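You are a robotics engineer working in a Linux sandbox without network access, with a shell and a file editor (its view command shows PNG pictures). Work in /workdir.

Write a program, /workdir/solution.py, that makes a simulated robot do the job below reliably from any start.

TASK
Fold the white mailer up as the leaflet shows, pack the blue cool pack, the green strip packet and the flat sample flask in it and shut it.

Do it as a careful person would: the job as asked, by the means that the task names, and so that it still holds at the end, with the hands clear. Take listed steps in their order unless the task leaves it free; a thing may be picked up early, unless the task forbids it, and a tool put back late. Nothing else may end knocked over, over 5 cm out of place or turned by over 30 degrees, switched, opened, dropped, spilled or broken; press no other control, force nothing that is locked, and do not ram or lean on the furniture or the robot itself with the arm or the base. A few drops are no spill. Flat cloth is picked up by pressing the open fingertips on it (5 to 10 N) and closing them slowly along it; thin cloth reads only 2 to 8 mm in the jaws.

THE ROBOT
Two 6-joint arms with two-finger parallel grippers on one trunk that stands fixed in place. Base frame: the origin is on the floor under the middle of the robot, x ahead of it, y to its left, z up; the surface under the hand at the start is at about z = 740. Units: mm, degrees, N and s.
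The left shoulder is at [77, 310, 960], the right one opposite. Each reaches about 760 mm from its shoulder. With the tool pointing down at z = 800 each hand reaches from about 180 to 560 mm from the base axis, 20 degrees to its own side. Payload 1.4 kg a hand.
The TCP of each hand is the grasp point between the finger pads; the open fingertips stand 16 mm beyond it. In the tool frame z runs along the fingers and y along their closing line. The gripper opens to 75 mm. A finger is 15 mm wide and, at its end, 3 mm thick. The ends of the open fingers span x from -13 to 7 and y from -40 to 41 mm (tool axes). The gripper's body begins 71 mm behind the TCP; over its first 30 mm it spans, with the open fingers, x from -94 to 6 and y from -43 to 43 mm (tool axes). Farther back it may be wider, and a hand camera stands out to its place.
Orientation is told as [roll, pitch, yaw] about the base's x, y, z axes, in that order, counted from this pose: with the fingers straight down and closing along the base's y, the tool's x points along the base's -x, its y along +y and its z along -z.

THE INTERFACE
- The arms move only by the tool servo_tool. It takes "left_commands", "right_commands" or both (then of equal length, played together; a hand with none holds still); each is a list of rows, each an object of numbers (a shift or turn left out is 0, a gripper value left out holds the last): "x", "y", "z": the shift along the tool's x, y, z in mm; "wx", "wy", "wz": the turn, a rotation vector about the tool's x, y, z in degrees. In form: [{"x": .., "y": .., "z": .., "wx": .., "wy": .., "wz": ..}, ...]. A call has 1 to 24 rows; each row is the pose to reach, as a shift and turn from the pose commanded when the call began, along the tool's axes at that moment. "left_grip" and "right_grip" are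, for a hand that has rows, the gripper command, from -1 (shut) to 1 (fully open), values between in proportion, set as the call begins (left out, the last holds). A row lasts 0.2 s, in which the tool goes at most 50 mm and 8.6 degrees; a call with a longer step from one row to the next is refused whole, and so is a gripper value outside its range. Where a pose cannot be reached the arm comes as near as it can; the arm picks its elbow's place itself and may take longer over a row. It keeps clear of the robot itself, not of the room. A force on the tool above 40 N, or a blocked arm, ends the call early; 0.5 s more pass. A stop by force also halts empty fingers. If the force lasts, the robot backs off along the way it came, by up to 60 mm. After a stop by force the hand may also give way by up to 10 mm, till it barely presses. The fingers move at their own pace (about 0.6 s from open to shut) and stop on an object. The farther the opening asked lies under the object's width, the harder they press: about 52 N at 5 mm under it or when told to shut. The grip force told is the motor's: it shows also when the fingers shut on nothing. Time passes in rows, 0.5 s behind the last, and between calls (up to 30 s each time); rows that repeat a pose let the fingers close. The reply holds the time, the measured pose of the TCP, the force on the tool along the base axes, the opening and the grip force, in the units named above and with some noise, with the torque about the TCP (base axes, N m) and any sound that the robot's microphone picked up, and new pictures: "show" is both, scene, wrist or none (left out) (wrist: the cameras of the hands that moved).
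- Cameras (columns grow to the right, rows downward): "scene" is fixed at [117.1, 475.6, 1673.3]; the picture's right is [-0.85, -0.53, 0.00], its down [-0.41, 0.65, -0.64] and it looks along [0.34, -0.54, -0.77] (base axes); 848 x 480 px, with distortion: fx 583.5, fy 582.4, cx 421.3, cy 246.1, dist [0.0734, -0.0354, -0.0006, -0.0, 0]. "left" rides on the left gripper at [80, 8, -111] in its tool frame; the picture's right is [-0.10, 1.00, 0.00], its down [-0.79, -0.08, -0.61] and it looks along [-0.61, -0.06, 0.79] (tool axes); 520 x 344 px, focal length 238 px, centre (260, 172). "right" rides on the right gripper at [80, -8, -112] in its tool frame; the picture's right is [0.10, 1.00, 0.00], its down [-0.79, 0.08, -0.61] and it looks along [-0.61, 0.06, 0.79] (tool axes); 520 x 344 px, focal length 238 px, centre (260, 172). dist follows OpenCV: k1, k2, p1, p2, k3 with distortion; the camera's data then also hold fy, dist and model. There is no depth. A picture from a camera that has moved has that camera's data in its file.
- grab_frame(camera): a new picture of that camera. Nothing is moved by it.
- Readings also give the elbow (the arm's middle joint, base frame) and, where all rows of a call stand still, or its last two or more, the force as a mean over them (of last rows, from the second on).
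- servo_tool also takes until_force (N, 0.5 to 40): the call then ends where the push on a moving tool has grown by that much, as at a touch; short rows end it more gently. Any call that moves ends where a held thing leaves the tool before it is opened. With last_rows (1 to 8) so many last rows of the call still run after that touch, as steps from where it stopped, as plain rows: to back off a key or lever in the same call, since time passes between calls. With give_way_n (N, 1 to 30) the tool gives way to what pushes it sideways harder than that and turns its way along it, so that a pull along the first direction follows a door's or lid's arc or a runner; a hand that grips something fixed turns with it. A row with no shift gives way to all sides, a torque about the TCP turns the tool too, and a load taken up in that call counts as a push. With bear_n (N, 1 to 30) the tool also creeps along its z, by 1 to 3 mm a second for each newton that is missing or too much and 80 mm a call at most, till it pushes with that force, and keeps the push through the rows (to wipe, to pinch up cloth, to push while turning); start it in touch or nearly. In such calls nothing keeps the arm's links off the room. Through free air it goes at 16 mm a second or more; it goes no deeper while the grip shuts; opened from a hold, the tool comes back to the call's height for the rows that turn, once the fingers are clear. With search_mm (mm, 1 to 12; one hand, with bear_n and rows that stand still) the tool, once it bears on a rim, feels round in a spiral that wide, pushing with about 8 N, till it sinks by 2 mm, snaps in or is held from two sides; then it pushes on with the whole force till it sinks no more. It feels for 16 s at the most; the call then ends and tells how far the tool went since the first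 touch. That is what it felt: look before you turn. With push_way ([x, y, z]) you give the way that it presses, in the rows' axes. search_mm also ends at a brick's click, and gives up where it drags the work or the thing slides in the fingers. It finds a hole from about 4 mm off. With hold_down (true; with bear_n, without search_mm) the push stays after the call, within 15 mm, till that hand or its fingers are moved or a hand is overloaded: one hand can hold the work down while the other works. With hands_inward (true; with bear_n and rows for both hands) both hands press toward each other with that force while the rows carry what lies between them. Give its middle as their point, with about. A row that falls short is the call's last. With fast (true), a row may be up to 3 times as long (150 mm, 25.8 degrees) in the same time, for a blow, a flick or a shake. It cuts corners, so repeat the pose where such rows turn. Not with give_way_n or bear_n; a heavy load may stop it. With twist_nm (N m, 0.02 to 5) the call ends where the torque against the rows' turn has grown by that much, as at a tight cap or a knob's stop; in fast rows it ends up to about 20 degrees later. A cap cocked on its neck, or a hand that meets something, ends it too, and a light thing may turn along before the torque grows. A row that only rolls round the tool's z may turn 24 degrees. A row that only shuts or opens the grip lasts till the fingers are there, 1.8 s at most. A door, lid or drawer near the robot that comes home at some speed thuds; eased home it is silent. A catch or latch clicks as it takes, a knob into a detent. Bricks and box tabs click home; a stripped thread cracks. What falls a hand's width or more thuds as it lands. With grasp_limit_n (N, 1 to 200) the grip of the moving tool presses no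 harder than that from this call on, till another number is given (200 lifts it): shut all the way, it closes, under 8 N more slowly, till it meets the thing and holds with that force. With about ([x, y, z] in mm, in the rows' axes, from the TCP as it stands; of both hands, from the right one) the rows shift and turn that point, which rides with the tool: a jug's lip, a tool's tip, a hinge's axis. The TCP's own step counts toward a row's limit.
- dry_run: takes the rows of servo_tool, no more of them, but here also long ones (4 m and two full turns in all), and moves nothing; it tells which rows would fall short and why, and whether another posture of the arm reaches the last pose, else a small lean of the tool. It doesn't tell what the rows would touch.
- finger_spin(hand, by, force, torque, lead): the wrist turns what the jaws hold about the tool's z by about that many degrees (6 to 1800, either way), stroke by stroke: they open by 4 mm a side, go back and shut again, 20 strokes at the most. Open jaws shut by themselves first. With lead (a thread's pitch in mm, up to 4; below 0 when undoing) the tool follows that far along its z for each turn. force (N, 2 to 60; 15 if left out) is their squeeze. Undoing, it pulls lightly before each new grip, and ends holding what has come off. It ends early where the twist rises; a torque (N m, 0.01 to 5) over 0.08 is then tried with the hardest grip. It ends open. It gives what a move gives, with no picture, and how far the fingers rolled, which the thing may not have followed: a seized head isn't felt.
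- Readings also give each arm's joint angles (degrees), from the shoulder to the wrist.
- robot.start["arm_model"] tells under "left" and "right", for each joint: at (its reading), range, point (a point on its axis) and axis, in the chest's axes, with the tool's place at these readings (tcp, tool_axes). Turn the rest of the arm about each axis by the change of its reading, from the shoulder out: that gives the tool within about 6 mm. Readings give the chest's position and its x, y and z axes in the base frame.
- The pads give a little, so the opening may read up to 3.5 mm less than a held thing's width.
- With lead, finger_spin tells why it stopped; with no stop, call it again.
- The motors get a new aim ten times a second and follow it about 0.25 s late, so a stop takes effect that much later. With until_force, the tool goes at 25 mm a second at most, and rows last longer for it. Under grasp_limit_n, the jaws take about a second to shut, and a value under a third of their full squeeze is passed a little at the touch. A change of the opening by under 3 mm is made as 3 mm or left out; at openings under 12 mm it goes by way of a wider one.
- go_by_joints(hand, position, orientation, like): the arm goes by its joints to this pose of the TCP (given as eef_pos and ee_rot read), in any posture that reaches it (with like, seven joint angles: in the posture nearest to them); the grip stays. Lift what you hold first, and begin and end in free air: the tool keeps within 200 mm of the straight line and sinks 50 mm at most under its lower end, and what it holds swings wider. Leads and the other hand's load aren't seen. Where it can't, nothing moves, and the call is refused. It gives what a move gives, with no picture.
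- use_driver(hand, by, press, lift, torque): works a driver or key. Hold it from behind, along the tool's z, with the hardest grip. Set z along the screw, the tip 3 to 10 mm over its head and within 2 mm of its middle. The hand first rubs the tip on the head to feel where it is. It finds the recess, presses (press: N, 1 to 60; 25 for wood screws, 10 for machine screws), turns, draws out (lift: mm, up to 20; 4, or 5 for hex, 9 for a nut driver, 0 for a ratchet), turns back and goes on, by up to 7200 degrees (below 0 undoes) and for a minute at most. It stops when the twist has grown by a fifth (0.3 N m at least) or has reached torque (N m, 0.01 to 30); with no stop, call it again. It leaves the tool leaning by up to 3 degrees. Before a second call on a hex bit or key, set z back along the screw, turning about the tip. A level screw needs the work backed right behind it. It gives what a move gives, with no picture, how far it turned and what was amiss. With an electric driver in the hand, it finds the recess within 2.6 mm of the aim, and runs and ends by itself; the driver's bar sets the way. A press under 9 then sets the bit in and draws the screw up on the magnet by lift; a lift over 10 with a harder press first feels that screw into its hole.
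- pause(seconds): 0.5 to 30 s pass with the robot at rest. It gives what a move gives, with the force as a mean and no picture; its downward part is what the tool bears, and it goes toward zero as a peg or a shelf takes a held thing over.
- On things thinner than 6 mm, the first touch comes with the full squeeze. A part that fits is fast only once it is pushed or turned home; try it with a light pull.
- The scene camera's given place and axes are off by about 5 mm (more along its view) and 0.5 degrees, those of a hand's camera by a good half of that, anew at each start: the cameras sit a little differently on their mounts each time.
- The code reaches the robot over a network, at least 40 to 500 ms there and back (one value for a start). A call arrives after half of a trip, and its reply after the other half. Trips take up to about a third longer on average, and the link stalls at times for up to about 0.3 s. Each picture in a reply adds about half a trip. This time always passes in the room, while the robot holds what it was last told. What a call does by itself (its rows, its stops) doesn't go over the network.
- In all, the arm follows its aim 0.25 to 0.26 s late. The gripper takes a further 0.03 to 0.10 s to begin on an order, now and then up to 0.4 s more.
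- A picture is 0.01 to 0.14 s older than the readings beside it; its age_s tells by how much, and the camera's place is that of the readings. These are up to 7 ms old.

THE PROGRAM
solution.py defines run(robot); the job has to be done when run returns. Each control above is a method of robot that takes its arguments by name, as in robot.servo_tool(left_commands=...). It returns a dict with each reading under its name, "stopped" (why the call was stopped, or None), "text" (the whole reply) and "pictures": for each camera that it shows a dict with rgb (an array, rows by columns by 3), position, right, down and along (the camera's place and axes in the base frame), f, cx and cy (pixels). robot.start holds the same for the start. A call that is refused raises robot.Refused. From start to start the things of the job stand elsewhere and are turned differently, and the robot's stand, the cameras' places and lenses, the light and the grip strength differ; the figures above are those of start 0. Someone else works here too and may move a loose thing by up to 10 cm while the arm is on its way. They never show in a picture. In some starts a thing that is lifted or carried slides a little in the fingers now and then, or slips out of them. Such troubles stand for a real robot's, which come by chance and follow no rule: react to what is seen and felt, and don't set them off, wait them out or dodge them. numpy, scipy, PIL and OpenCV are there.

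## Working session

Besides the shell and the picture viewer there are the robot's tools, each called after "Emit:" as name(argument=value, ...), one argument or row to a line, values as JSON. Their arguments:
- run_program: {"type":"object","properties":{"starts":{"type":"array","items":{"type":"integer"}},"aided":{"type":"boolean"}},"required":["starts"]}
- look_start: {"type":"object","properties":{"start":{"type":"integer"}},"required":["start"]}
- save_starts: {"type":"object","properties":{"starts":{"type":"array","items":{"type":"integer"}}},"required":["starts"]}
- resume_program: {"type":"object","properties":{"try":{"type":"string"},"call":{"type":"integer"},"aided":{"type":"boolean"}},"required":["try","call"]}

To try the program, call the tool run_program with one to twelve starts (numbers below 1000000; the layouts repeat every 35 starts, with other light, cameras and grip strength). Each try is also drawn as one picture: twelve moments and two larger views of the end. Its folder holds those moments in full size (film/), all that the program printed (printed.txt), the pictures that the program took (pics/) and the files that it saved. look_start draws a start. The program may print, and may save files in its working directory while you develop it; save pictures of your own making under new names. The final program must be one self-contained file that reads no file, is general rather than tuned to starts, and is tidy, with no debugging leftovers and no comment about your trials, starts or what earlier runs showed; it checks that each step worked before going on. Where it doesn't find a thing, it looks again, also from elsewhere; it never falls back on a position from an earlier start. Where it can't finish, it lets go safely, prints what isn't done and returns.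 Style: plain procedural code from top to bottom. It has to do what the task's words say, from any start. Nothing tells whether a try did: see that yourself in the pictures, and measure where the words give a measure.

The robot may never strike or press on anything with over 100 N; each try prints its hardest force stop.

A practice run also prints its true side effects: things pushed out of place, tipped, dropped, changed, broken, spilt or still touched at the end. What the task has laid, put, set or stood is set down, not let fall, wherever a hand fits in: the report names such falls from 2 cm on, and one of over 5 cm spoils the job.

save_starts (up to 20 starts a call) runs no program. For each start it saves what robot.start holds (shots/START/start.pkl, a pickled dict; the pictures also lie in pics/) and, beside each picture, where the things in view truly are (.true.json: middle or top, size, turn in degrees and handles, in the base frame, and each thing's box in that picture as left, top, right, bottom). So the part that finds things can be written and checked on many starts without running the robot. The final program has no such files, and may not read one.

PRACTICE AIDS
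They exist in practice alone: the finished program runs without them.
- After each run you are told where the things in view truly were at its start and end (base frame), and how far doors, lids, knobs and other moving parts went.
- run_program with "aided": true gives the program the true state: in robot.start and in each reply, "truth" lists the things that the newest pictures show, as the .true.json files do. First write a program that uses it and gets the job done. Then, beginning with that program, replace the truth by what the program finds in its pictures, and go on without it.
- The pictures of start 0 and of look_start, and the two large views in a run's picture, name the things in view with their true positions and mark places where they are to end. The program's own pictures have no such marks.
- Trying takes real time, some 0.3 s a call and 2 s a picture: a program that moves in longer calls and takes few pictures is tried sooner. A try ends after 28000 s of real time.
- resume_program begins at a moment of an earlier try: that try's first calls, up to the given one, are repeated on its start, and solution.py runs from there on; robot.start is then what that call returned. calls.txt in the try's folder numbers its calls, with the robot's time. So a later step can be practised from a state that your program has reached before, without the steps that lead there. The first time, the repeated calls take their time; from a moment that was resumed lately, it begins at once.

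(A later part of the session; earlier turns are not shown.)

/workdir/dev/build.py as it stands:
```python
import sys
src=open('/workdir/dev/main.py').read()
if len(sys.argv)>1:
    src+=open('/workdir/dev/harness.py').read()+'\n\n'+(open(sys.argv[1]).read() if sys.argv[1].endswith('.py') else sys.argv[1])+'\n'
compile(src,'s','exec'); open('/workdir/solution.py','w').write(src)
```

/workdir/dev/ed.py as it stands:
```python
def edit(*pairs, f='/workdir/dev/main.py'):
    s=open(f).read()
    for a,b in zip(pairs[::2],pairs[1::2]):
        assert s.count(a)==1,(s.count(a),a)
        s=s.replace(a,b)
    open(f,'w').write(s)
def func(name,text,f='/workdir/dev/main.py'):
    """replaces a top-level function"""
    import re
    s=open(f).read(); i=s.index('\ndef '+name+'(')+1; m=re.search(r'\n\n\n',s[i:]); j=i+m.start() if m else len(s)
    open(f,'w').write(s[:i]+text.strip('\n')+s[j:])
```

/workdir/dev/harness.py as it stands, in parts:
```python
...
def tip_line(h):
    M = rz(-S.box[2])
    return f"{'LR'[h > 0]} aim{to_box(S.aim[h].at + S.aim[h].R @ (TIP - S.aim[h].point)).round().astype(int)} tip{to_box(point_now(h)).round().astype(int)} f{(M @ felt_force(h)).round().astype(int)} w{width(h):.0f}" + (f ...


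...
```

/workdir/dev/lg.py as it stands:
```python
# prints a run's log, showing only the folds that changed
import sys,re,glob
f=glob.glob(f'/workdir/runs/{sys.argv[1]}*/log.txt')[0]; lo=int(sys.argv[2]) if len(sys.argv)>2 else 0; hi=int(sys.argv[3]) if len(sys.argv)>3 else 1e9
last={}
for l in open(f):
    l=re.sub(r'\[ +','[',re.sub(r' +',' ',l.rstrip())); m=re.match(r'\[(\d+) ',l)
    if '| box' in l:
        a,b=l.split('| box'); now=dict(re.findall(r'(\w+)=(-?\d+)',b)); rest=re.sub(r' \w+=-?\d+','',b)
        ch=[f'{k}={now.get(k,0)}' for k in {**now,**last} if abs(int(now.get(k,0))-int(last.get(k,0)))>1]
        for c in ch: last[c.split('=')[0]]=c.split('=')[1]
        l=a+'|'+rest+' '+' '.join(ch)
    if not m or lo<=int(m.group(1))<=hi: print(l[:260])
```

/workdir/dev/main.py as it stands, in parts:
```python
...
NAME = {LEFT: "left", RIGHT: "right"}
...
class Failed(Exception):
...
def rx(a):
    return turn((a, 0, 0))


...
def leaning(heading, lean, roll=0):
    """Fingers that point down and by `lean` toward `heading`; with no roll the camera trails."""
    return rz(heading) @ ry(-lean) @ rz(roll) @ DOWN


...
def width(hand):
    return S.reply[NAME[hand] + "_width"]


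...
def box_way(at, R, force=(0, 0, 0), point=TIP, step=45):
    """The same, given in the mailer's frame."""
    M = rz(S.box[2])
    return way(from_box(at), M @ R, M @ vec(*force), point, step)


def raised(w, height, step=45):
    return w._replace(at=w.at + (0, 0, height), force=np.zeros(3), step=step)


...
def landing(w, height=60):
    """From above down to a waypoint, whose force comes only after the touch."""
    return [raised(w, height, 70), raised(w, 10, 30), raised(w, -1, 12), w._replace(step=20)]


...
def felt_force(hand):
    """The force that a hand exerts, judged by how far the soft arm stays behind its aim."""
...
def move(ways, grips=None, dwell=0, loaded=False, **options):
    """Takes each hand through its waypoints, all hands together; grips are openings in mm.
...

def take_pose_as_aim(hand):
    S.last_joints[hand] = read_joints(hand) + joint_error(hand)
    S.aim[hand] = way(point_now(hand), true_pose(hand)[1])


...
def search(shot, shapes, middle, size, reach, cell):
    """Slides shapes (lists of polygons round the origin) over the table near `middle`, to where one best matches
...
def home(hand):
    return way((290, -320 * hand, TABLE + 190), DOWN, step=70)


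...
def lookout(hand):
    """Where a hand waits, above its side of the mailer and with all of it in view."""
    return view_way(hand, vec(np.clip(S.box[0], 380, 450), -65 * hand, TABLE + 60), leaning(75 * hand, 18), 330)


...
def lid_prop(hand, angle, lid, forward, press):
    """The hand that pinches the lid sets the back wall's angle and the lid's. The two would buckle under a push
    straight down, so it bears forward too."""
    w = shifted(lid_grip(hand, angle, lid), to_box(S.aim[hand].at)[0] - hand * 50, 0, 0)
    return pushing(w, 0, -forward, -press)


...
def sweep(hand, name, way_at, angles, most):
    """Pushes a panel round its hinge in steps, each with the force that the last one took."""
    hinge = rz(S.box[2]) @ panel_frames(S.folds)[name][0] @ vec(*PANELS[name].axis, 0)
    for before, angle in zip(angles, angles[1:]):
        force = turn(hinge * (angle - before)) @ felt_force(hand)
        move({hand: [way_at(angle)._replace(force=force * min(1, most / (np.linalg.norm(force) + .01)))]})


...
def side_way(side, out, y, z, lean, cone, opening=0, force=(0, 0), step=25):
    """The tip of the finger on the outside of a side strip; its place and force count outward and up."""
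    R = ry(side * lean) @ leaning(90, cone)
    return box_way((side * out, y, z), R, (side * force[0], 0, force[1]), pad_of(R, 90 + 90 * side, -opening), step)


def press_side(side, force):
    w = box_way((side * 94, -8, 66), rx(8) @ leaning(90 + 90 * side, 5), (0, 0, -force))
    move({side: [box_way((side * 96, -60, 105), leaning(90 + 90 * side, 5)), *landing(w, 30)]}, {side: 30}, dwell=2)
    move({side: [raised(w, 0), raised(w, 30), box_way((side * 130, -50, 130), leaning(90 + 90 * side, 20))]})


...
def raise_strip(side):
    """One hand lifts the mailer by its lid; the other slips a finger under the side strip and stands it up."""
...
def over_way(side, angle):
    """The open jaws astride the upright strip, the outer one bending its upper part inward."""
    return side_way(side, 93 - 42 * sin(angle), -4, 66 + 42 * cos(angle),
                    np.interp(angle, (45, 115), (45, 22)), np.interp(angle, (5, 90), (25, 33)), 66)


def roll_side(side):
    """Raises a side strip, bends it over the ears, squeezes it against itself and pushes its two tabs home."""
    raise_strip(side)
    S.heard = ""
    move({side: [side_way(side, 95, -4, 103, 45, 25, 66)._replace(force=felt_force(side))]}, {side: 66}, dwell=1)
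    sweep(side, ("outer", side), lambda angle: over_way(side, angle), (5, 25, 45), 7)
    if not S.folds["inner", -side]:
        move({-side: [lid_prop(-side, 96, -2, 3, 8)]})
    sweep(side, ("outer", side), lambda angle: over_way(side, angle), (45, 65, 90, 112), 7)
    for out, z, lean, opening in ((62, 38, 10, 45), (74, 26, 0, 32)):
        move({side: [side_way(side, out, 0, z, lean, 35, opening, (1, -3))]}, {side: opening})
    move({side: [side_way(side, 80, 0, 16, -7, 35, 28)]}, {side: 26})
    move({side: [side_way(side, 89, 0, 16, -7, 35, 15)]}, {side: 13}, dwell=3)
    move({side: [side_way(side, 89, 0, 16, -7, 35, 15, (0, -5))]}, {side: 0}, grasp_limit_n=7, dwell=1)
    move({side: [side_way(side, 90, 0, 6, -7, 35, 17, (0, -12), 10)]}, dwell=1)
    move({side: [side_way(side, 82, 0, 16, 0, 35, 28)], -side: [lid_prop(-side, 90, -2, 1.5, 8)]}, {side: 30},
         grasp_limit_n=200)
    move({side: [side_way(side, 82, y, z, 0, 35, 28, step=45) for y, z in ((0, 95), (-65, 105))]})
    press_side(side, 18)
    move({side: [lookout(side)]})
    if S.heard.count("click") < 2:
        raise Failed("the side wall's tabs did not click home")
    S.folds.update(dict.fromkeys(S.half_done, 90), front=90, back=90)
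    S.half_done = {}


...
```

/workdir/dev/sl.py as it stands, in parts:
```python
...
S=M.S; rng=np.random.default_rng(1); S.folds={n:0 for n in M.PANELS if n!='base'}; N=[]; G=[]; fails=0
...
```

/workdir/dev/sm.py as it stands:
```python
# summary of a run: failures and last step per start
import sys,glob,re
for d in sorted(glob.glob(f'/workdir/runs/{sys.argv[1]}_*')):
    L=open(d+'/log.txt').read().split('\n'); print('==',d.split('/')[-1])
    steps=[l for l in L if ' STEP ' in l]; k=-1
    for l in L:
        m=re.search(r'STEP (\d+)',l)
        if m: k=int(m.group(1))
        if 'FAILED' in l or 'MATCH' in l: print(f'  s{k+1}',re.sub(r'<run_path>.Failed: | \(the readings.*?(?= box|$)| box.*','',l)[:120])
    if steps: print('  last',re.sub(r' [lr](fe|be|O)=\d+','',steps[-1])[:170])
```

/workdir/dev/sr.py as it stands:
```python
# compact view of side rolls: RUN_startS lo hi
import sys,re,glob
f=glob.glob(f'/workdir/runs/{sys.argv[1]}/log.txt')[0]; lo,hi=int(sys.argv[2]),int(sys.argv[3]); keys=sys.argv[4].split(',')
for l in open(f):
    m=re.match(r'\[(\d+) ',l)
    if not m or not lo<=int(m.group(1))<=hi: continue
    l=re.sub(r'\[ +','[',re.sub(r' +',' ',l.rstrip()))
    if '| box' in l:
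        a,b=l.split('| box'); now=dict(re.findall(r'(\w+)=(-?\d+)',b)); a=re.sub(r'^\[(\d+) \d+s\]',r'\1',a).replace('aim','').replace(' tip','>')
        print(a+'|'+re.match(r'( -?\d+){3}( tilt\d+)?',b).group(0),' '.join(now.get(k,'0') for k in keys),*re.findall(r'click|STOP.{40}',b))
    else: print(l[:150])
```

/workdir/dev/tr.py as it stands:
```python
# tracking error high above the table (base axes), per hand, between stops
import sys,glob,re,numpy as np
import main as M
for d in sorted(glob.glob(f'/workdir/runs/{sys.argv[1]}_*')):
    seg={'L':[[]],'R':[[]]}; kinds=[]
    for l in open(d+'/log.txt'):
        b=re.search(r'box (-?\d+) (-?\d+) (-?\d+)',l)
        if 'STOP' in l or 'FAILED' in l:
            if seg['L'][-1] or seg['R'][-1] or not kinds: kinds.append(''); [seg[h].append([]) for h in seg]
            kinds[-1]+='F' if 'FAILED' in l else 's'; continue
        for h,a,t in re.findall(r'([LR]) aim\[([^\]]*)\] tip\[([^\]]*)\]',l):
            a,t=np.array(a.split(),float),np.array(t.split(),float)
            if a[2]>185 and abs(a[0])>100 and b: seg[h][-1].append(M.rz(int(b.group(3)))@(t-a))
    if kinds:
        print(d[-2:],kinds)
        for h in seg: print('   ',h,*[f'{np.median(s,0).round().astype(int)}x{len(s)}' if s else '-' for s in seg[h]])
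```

View /workdir/runs/070_start102/film.png

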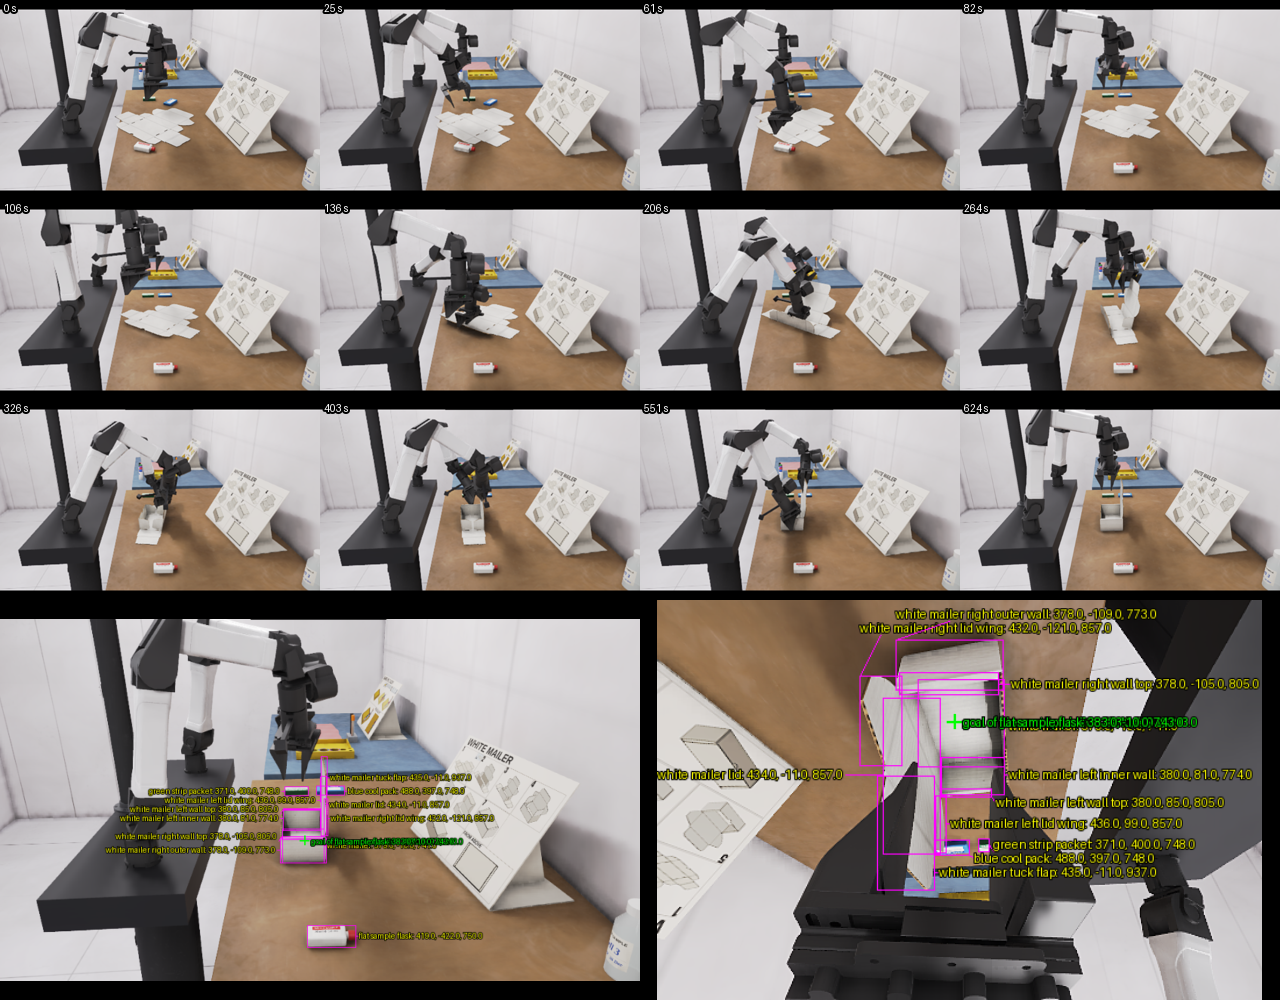

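View /workdir/runs/070_start104/film.png

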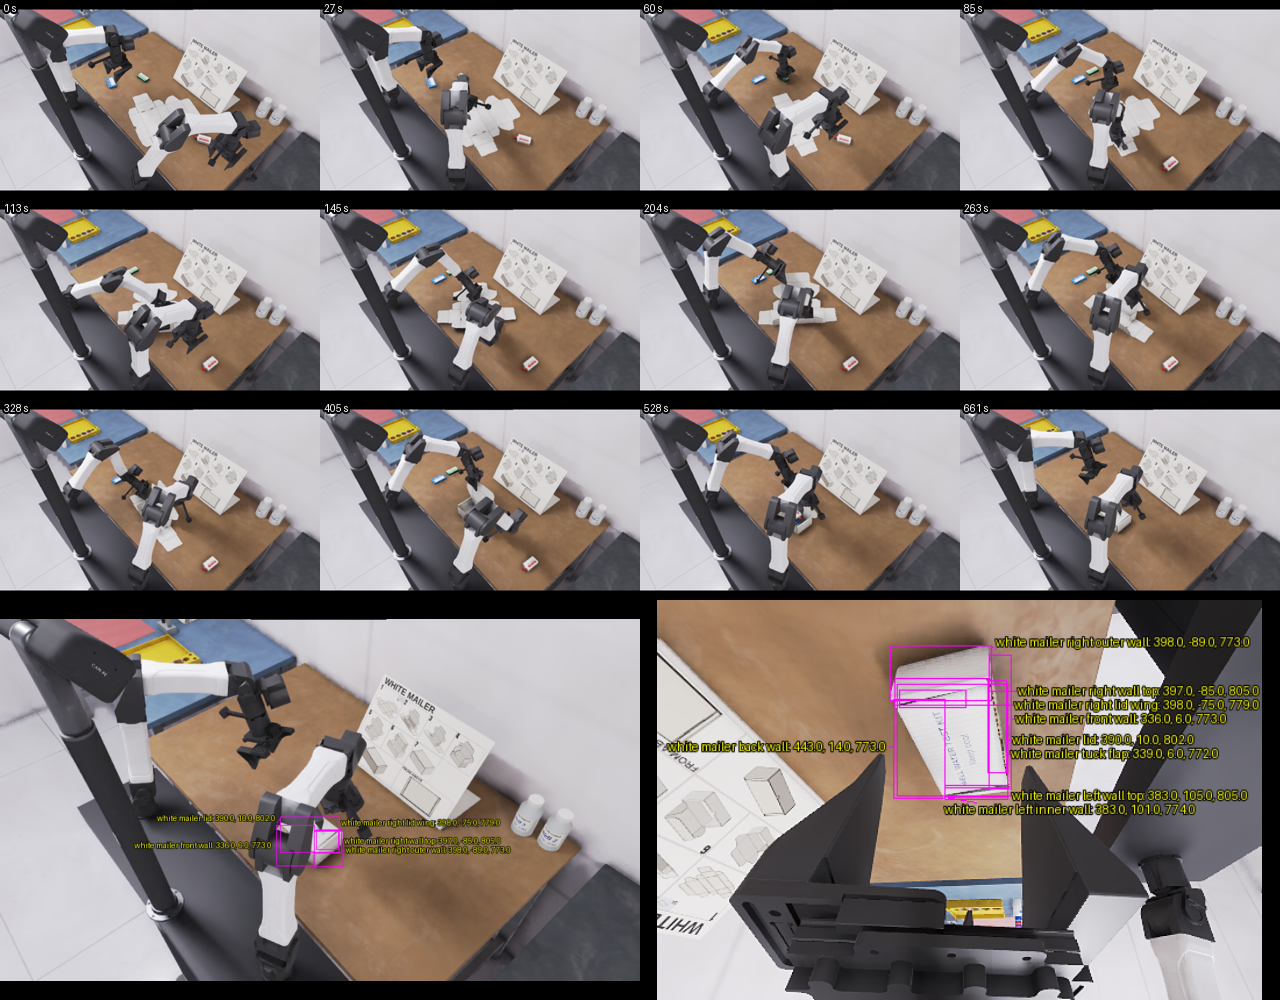

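```bash
cd /workdir/dev; for r in 069_start43 069_start47 067_start59; do echo == $r; n=$(grep -n "STOP.*force" ../runs/$r/log.txt | head -1 | cut -d: -f1); sed -n "$((n-7)),$((n+1))p" ../runs/$r/log.txt | cut -c1-330; done; echo; grep -h "STOP.*force" ../runs/06[5-9]*/log.txt | cut -c1-260
```

```text
== 069_start43
[263 358s] L aim[-84  -4  37] tip[-84   7  47] f[ 1  0 -4] w66 | box 391 4 -89 F=84 B=90 Lid=3 lfe=89 lbe=99 lO=89 lT=93 lI=11 rfe=89 rbe=100
[264 359s] L aim[-84   0  34] tip[-83   4  35] f[-1 -1 -2] w45 | box 392 4 -89 F=85 B=91 Lid=2 lfe=89 lbe=95 lO=89 lT=95 lI=45 rfe=89 rbe=100
[265 360s] L aim[-90   0  26] tip[-88  -1  24] f[-1  0 -2] w32 | box 391 5 -89 F=85 B=91 Lid=2 lfe=89 lbe=90 lO=89 lT=96 lI=66 rfe=89 rbe=100
[266 361s] L aim[-94   0  18] tip[-86   0  21] f[-1  1 -1] w27 g7 | box 390 5 -89 F=85 B=91 Lid=2 lfe=90 lbe=90 lO=90 lT=91 lI=71 rfe=89 rbe=100
[267 363s] L aim[-96   0  17] tip[-91   1  22] f[ 0  1 -2] w11 g9 | box 392 4 -89 F=85 B=91 Lid=2 lfe=90 lbe=90 lO=90 lT=69 lI=111 rfe=89 rbe=100 STOP stopped in row 4 (left hand): the held thing left the tool; the commanded pose i
[268 364s] L aim[-96   0  17] tip[-91   1  22] f[ 0  1 -2] w11 g10 R aim[ 52  42 147] tip[ 54  36 144] f[-1 -2 -8] w2 | box 392 4 -89 F=85 B=91 Lid=2 lfe=90 lbe=90 lO=90 lT=69 lI=111 rfe=89 rbe=100
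[269 365s] L aim[-96   0  17] tip[-92   1  20] f[ 0  1 -6] w11 g8 | box 392 4 -89 F=85 B=91 Lid=2 lfe=90 lbe=90 lO=90 lT=71 lI=109 rfe=89 rbe=100
[270 367s] L aim[-98   0   7] tip[-90   2   8] f[ -1   0 -11] w11 g2 | box 393 3 -88 F=85 B=91 Lid=2 lfe=90 lbe=90 lO=90 lT=76 lI=104 rfe=89 rbe=100 STOP stopped in row 5 (left hand): the force on the tool passed its limit at 40 N (th
[270 367s] FAILED <run_path>.Failed: stopped in row 5 (left hand): the force on the tool passed its limit at 40 N (the readings are from after the stop); the commanded pose is now the measured one box 393 3 -88 F=85 B=91 Lid=2 lfe=90 lbe=90 lO=90 lT=76 lI=104 rfe=89 rbe=100
== 069_start47
[280 485s] R aim[84 -4 37] tip[89 -7 33] f[-2  3 -6] w66 | box 400 -8 -90 F=88 B=90 Lid=-5 lfe=90 lbe=90 lO=90 lT=84 lI=95 rfe=91 rbe=101 rO=90 rT=96 rI=28
[281 486s] R aim[84  0 34] tip[87 -7 30] f[ 1  1 -3] w45 | box 400 -8 -90 F=88 B=90 Lid=-5 lfe=90 lbe=90 lO=90 lT=84 lI=95 rfe=90 rbe=95 rO=90 rT=99 rI=47
[282 488s] R aim[90  0 26] tip[89 -7 23] f[ 1  1 -3] w32 | box 400 -8 -90 F=88 B=91 Lid=-5 lfe=90 lbe=90 lO=90 lT=84 lI=95 rfe=90 rbe=92 rO=90 rT=98 rI=62
[283 490s] R aim[94  0 18] tip[88 -3 21] f[ 1  1 -2] w26 | box 401 -8 -90 F=88 B=90 Lid=-4 lfe=90 lbe=90 lO=90 lT=84 lI=95 rfe=89 rbe=90 rO=89 rT=84 rI=82 STOP stopped in row 1 (right hand): the held thing left the tool; the commanded pose 
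[284 491s] L aim[-52  61 147] tip[-54  55 142] f[ 0 -2 -9] w2 R aim[94  0 18] tip[88 -2 20] f[ 1  1 -1] w26 | box 401 -8 -90 F=88 B=90 Lid=-4 lfe=90 lbe=90 lO=90 lT=84 lI=95 rfe=90 rbe=90 rO=90 rT=82 rI=85
[285 493s] R aim[96  0 17] tip[93  0 20] f[ 0  1 -1] w14 g6 | box 402 -8 -89 F=88 B=90 Lid=-4 lfe=90 lbe=90 lO=90 lT=84 lI=95 rfe=91 rbe=91 rO=90 rT=69 rI=109
[286 495s] R aim[96  0 17] tip[93  0 18] f[ 0  0 -6] w14 g5 | box 402 -8 -89 F=88 B=90 Lid=-4 lfe=90 lbe=90 lO=90 lT=84 lI=95 rfe=91 rbe=91 rO=90 rT=69 rI=109
[287 496s] R aim[98  0  7] tip[92  0  8] f[  1   0 -12] w11 g14 | box 403 -8 -89 F=88 B=90 Lid=-4 lfe=90 lbe=90 lO=90 lT=84 lI=95 rfe=90 rbe=90 rO=90 rT=75 rI=106 STOP stopped in row 5 (right hand): the force on the tool passed its limit at 40 N (t
[287 496s] FAILED <run_path>.Failed: stopped in row 5 (right hand): the force on the tool passed its limit at 40 N (the readings are from after the stop); the commanded pose is now the measured one box 403 -8 -89 F=88 B=90 Lid=-4 lfe=90 lbe=90 lO=90 lT=84 lI=95 rfe=90 rbe=90 rO=90 rT=75 rI=106
== 067_start59
[247 371s] L aim[-84  -4  37] tip[-78   0  44] f[ 0  0 -2] w66 | box 389 7 -88 F=85 B=91 Lid=3 lfe=91 lbe=99 lO=90 lT=93 lI=11 rfe=90 rbe=100
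[248 372s] L aim[-84   0  34] tip[-85  -1  32] f[-1  0 -3] w45 | box 389 7 -88 F=85 B=91 Lid=3 lfe=90 lbe=97 lO=90 lT=96 lI=47 rfe=90 rbe=100
[249 373s] L aim[-90   0  26] tip[-88  -2  23] f[-2  0 -2] w32 | box 389 7 -88 F=85 B=91 Lid=3 lfe=90 lbe=93 lO=90 lT=97 lI=64 rfe=90 rbe=100
[250 375s] L aim[-94   0  18] tip[-85   1  20] f[-1  0 -1] w28 g8 | box 389 7 -88 F=85 B=91 Lid=3 lfe=92 lbe=94 lO=90 lT=92 lI=70 rfe=90 rbe=100
[251 376s] L aim[-96   0  17] tip[-92   3  21] f[ 0  0 -1] w11 g7 | box 390 6 -88 F=85 B=91 Lid=3 lfe=90 lbe=90 lO=90 lT=70 lI=110 rfe=90 rbe=100 STOP stopped in row 3 (left hand): the held thing left the tool; the commanded pose i
[252 378s] L aim[-96   0  17] tip[-92   3  21] f[ 0  0 -1] w11 g7 R aim[ 54  42 147] tip[ 55  37 146] f[ 0 -2 -8] w2 | box 390 6 -88 F=85 B=91 Lid=3 lfe=90 lbe=90 lO=90 lT=70 lI=110 rfe=90 rbe=100
[253 379s] L aim[-96   0  17] tip[-93   3  20] f[ 0  0 -6] w12 g8 | box 390 6 -88 F=85 B=91 Lid=3 lfe=90 lbe=90 lO=90 lT=70 lI=110 rfe=90 rbe=100
[254 381s] L aim[-98   0   7] tip[-91   4   8] f[ -1  -1 -11] w10 g14 | box 391 6 -88 F=85 B=91 Lid=3 lfe=90 lbe=90 lO=90 lT=79 lI=102 rfe=90 rbe=100 STOP stopped in row 5 (left hand): the force on the tool passed its limit at 40 N (th
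[254 381s] FAILED <run_path>.Failed: stopped in row 5 (left hand): the force on the tool passed its limit at 40 N (the readings are from after the stop); the commanded pose is now the measured one box 391 6 -88 F=85 B=91 Lid=3 lfe=90 lbe=90 lO=90 lT=79 lI=102 rfe=90 rbe=100

[68 101s] L aim[-161  -11    3] tip[-193  111    4] f[ 13 -29 -23] w0 R aim[170 -58   3] tip[  69 -108   -1] f[ 25  13 -24] w0 | box 402 72 -65  STOP stopped in row 6 (right hand): the force on the tool passed its limit at 40 N (t
[112 165s] L aim[-30 -85   1] tip[-29 -89   2] f[  0   1 -18] w75 | box 423 5 -40 F=10 STOP stopped in row 9 (left hand): the force on the tool passed its limit at 40 N (th
[445 640s] R aim[  5 -38  66] tip[  5 -36  65] f[  0   0 -10] w0 | box 379 6 -89 F=89 B=91 Lid=91 Tk=94 lfe=90 lbe=90 lO=90 lT=84 lI=96 lW=95 rfe=90 rbe=90 rO=90 rT=84 rI=96 rW=94 STOP stopped in row 9 (right hand): the force on the tool passed its limit at 40
[120 194s] L aim[-30 -85   1] tip[-30 -87   4] f[  0   0 -19] w75 | box 388 -6 -40 F=4 STOP stopped in row 9 (left hand): the force on the tool passed its limit at 40 N (th
[254 381s] L aim[-98   0   7] tip[-91   4   8] f[ -1  -1 -11] w10 g14 | box 391 6 -88 F=85 B=91 Lid=3 lfe=90 lbe=90 lO=90 lT=79 lI=102 rfe=90 rbe=100 STOP stopped in row 5 (left hand): the force on the tool passed its limit at 40 N (th
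[270 367s] L aim[-98   0   7] tip[-90   2   8] f[ -1   0 -11] w11 g2 | box 393 3 -88 F=85 B=91 Lid=2 lfe=90 lbe=90 lO=90 lT=76 lI=104 rfe=89 rbe=100 STOP stopped in row 5 (left hand): the force on the tool passed its limit at 40 N (th
[287 496s] R aim[98  0  7] tip[92  0  8] f[  1   0 -12] w11 g14 | box 403 -8 -89 F=88 B=90 Lid=-4 lfe=90 lbe=90 lO=90 lT=84 lI=95 rfe=90 rbe=90 rO=90 rT=75 rI=106 STOP stopped in row 5 (right hand): the force on the tool passed its limit at 40 N (t
```

```bash
cd /workdir; sed -n 215,345p runs/070_start102/calls.txt | awk '{printf "%s:%s%s ", $1,$2,substr($4,1,1)}'; echo; ls runs/070_start102/pics | grep png | tr '\n' ' '
```

```text
215:321.3s 216:322.4s 217:323.3s 218:324.2s 219:325.1s 220:326.0s 221:326.8s 222:327.7s 223:328.6s 224:329.5s 225:330.4s 226:333.1p 227:336.6s 228:337.9s 229:338.9s 230:339.9s 231:340.1g 232:341.2s 233:343.7s 234:345.2s 235:346.9s 236:348.0s 237:349.1s 238:350.2s 239:351.3s 240:352.6s 241:353.4s 242:354.3s 243:355.2s 244:356.1s 245:357.2s 246:358.1s 247:359.2s 248:360.2s 249:362.1s 250:363.0s 251:364.5s 252:366.1s 253:367.8s 254:368.7s 255:370.0s 256:371.3s 257:373.4s 258:374.6s 259:375.9s 260:377.6s 261:379.1s 262:379.3g 263:381.9s 264:383.2s 265:384.1s 266:385.0s 267:386.1s 268:386.2g 269:387.6s 270:390.1s 271:391.5s 272:393.2s 273:394.3s 274:395.4s 275:396.5s 276:397.6s 277:398.9s 278:399.9s 279:400.8s 280:401.6s 281:402.6s 282:403.6s 283:404.5s 284:405.7s 285:406.8s 286:407.8s 287:409.3s 288:410.9s 289:413.1s 290:414.2s 291:415.7s 292:419.4s 293:421.2s 294:422.4s 295:424.0s 296:426.3s 297:427.8s 298:428.0g 299:430.1s 300:431.4s 301:432.2s 302:433.1s 303:433.3g 304:434.4s 305:436.9s 306:438.4s 307:440.1s 308:441.1s 309:442.2s 310:443.3s 311:444.4s 312:445.7s 313:446.6s 314:447.5s 315:448.4s 316:449.5s 317:450.5s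 318:451.6s 319:452.6s 320:454.6s 321:455.4s 322:457.2s 323:458.3s 324:459.9s 325:461.6s 326:462.5s 327:463.8s 328:465.1s 329:466.6s 330:467.9s 331:469.2s 332:471.3s 333:472.6s 334:472.7g 335:475.2s 336:476.5s 337:477.4s 338:478.3s 339:479.4s 340:479.6g 341:480.9s 342:483.4s 343:484.8s 344:486.5s 345:487.6s 
000_left.png 000_right.png 000_scene.png 001_left.png 002_right.png 005_left.png 008_left.png 010_left.png 012_left.png 015_left.png 017_left.png 021_right.png 023_right.png 025_right.png 028_right.png 030_right.png 032_right.png 035_left.png 036_right.png 038_left.png 040_left.png 042_right.png 045_left.png 054_left.png 063_right.png 072_left.png 073_right.png 080_left.png 081_right.png 082_left.png 083_right.png 101_left.png 102_right.png 126_left.png 127_right.png 141_left.png 150_left.png 152_left.png 153_right.png 172_right.png 174_right.png 185_right.png 205_right.png 210_left.png 224_left.png 230_right.png 243_right.png 248_left.png 267_left.png 300_right.png 307_left.png 339_left.png 344_right.png 377_left.png 383_right.png 418_left.png 423_right.png 457_left.png 463_right.png 
```

```bash
cd /workdir/dev; python - <<'EOF'
import glob,re
for f in sorted(glob.glob('../runs/069_*/log.txt')):
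    L=open(f).read().split('\n')
    for s,h in (('l','L'),('r','R')):
        out=[]
        for i,l in enumerate(L):
            m=re.search(h+r' aim\[ *(-?\d+) +(-?\d+) +(-?\d+)\] tip\[ *(-?\d+) +(-?\d+) +(-?\d+)\]',l)
            if m and abs(int(m[1]))==98 and int(m[3])==7:
                for k in range(i-1,i+6):
                    l=L[k]
                    m=re.search(h+r' aim\[ *(-?\d+) +(-?\d+) +(-?\d+)\] tip\[ *(-?\d+) +(-?\d+) +(-?\d+)\] f\[.*?\] w(\d+)',l); T=re.search(s+r'T=(\d+)',l)
                    if m: out.append(f"z{m[6]}w{m[7]}:T{T and T[1]}"+'c'*l.count('click')+('!' if 'STOP' in l else ''))
                out.append('||')
        T=re.findall(s+r'T=(\d+)','\n'.join(L))
        print(f[12:19],s,*out,T[-1])
EOF
```

```text
start43 l z20w11:T71 z8w11:T76! z9w35:T76 z78w35:T76 z234w35:T76 || z15w12:T76 z6w12:T77 z12w31:T77 z102w30:T78 z65w30:T84cc z129w30:T84 z233w30:T84 || 84
start43 r z19w14:T69 z4w11:T79 z9w30:T80 z103w30:T80 z64w30:T84cc z129w30:T84 z228w30:T84 || 84
start44 l z20w12:T70 z4w13:T81cc z10w30:T81 z101w30:T81 z64w29:T85 z129w30:T85 z233w30:T85 || 85
start44 r z21w14:T69 z3w12:T69 z14w30:T69 z104w30:T69 z64w29:T70 z129w30:T70 z225w30:T70 || z16w11:T70 z3w11:T80cc z11w30:T80 z103w30:T80 z63w30:T85 z128w30:T85 z224w30:T85 || 85
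start45 l z19w12:T76 z5w12:T79 z11w30:T80 z105w30:T80 z65w30:T85cc z129w30:T85 z234w30:T85 || 86
start45 r z20w12:T78 z6w12:T80cc z12w30:T80 z104w30:T80 z66w30:T86 z128w30:T86 z226w30:T86 || 86
start46 l z19w13:T71 z4w12:T80cc z12w30:T80 z103w30:T80 z64w30:T85 z128w30:T85 z225w30:T85 || 90
start46 r z18w13:T69 z5w10:T79 z13w30:T80 z104w30:T80 z66w29:T84cc z128w30:T84 z229w30:T84 || 84
start47 l z19w11:T76 z5w11:T80cc z10w30:T79 z103w30:T79 z65w30:T84 z128w30:T84 z231w30:T84 || 84
start47 r z18w14:T69 z8w11:T75! z9w35:T76 || z15w14:T80 z6w14:T80 z7w30:T80 z105w30:T80 z65w29:T86 z126w30:T86 z222w30:T86 || 86
start48 l z21w12:T69 z6w12:T80cc z12w30:T80 z104w30:T80 z65w30:T85 z129w30:T85 z230w30:T85 || 93
start48 r z21w12:T69 z4w10:T80cc z10w30:T80 z103w30:T80 z65w30:T85 z129w30:T85 z232w30:T85 || 84
start51 l z21w13:T69 z6w12:T77 z15w30:T77 z105w30:T77 z66w30:T84cc z130w30:T84 z230w30:T84 || 84
start51 r z18w12:T80cc z3w12:T80 z8w30:T80 z103w30:T80 z62w30:T85 z127w30:T85 z231w30:T85 || 85
start52 l z22w13:T69 z5w12:T74 z13w30:T75 z102w30:T76 z64w30:T84cc z131w30:T84 z228w30:T84 || 92
start52 r z20w13:T69 z4w10:T78 z17w30:T79 z105w30:T79 z64w29:T82cc z128w30:T82 z233w30:T82 || 83
start53 l z22w13:T69 z5w12:T74 z11w30:T77 z104w30:T77 z65w29:T84cc z129w30:T84 z231w30:T84 || 88
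start53 r z21w14:T69 z5w11:T80cc z8w30:T80 z104w30:T80 z65w30:T85 z129w30:T85 z228w30:T85 || 85
start56 l z20w12:T76 z5w12:T78 z13w30:T79 z102w30:T79 z64w29:T85cc z128w30:T85 z231w30:T85 || 88
start56 r z18w11:T81 z5w12:T81 z15w30:T81 z105w30:T81 z65w30:T85 z128w30:T85 z227w30:T85 || 86
start63 l z21w13:T69 z6w10:T76 z13w30:T77 z104w30:T77 z66w30:T85cc z128w30:T85 z228w30:T85 || 88
start63 r z18w12:T76 z3w11:T80cc z10w30:T80 z105w30:T80 z63w30:T85 z127w30:T85 z225w30:T85 || 85
start66 l z19w12:T74 z4w11:T80cc z13w30:T80 z103w30:T80 z64w30:T83 z129w30:T83 z228w30:T83 || 83
start66 r z18w13:T76 z7w13:T80cc z13w30:T80 z106w30:T80 z66w29:T85 z127w30:T85 z227w30:T85 || 85
```

```bash
cd /workdir/dev && python - <<'EOF'
from ed import *
edit('''def take_pose_as_aim(hand):
''','''def push_home(ways, grips=None, dwell=1):
    """A move whose work is done also where it ends in a stop by force."""
    try:
        move(ways, grips, dwell)
    except Failed as trouble:
        if "force" not in str(trouble):
            raise


def take_pose_as_aim(hand):
''')
func('press_side','''
def press_side(side):
    w = box_way((side * 94, -8, 66), rx(8) @ leaning(90 + 90 * side, 5), (0, 0, -18))
    move({side: [box_way((side * 96, -60, 105), leaning(90 + 90 * side, 5)), raised(w, 30)]}, {side: 30})
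    push_home({side: landing(w)[1:]}, dwell=2)
    move({side: [raised(w, 0), raised(w, 30), box_way((side * 130, -50, 130), leaning(90 + 90 * side, 20)),
                 lookout(side)]})
''')
func('roll_side','''
def double_strip(side):
    """Bends the upright strip over the ears, squeezes it against itself and drags it down."""
    move({side: [side_way(side, 95, -4, 103, 45, 25, 66)._replace(force=felt_force(side))]}, {side: 66}, dwell=1)
    sweep(side, ("outer", side), lambda angle: over_way(side, angle), (5, 25, 45), 7)
    if not S.folds["inner", -side]:
        move({-side: [lid_prop(-side, 96, -2, 3, 8)]})
    sweep(side, ("outer", side), lambda angle: over_way(side, angle), (45, 65, 90, 112), 7)
    for out, z, lean, opening in ((62, 38, 10, 45), (74, 26, 0, 32)):
        move({side: [side_way(side, out, 0, z, lean, 35, opening, (1, -3))]}, {side: opening})
    move({side: [side_way(side, 80, 0, 16, -7, 35, 28)]}, {side: 26})
    move({side: [side_way(side, 89, 0, 16, -7, 35, 15)]}, {side: 13}, dwell=3)
    move({side: [side_way(side, 89, 0, 16, -7, 35, 15, (0, -5))]}, {side: 0}, grasp_limit_n=7, dwell=1)
    push_home({side: [side_way(side, 90, 0, 6, -7, 35, 17, (0, -12), 8)]})
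    move({side: [side_way(side, 89, 0, 8, -7, 35, 17)], -side: [lid_prop(-side, 90, -2, 1.5, 8)]})
    move({side: [side_way(side, 82, 0, 16, 0, 35, 28)]}, {side: 30})
    move({side: [side_way(side, 82, y, z, 0, 35, 28, step=45) for y, z in ((0, 95), (-65, 105))]}, grasp_limit_n=200)


def roll_side(side):
    """Makes a double wall of a side strip and presses it down till its two tabs have clicked home."""
    if not S.half_done:
        S.heard = ""
    if S.heard.count("click") < 2:
        raise_strip(side)
        double_strip(side)
        press_side(side)
    if S.heard.count("click") < 2:
        raise Failed("the side wall's tabs did not click home")
    S.folds.update(dict.fromkeys(S.half_done, 90), front=90, back=90)
    S.half_done = {}
''')
edit("""w{width(h):.0f}" + (""","""w{width(h):.0f} ft{np.linalg.norm(S.reply[NAME[h] + '_ft_force']):.0f}" + (""",f='/workdir/dev/harness.py')
EOF
grep -n "ft[0-9]\| w(" sr.py lg.py tk.py tr.py sl.py sm.py | head; sed -n 120,200p harness.py
```

```text
tk.py:15:            now=dict(re.findall(r'(\w+)=(-?\d+)',l)); r=re.search(r'R aim\[([^\]]*)\] tip\[([^\]]*)\] f\[[^\]]*\] w(\d+)',l)
    r = _match(shots, loose, starts)
    D.score = r[1]
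    if len(starts) > 5 or r[1] < .7: log('MATCH', len(starts), r[0], f'{r[1]:.2f}')
    return r


_search = search


def search(*a):
    r = _search(*a)
    D.score = r[0]
    return r


_spot = spot
TNAME = {'cool pack': 'blue cool pack', 'strip packet': 'green strip packet', 'flask': 'flat sample flask'}


def spot(name, *a):
    D.score = 0
    ok = _spot(name, *a)
    t = D.T.get(TNAME[name])
    log('SPOT', name, ok, f'{D.score:.2f}', S.items.get(name), 'true', t and (t['centre'], wrap(2 * (t['yaw'] + 90 * (t['size'][1] > t['size'][0]))) / 2))
    return ok


_withdraw = withdraw


def withdraw():
    log('FAILED', traceback.format_exc().strip().split('\n')[-1][:200], tline())
    scene()
    _withdraw()


DRY = False
RESUME, FIRST, LAST, SCENES = None, 0, 99, True


def run(robot):
    setup(robot, RESUME)
    for k, step in enumerate(STEPS):
        if FIRST <= k <= LAST:
            ok = attempt(*step)
            if SCENES and k > 4: scene()
            keep()
            log('STEP', k, step[0], 'ok' if ok else 'GAVE UP', f'real {time.time() - D.t0:.0f}s', tline(), *([f'edge {S.edge:.0f} back', S.back[90:211:15]] if k == 0 and ok else []))
            if not ok:
                return
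```

```bash
cd /workdir/dev && python build.py "LAST=99" && python dry.py 27 230 720 | tail -8; python build.py "LAST=15"
```

```text
27 sim time 587 calls 392 
```

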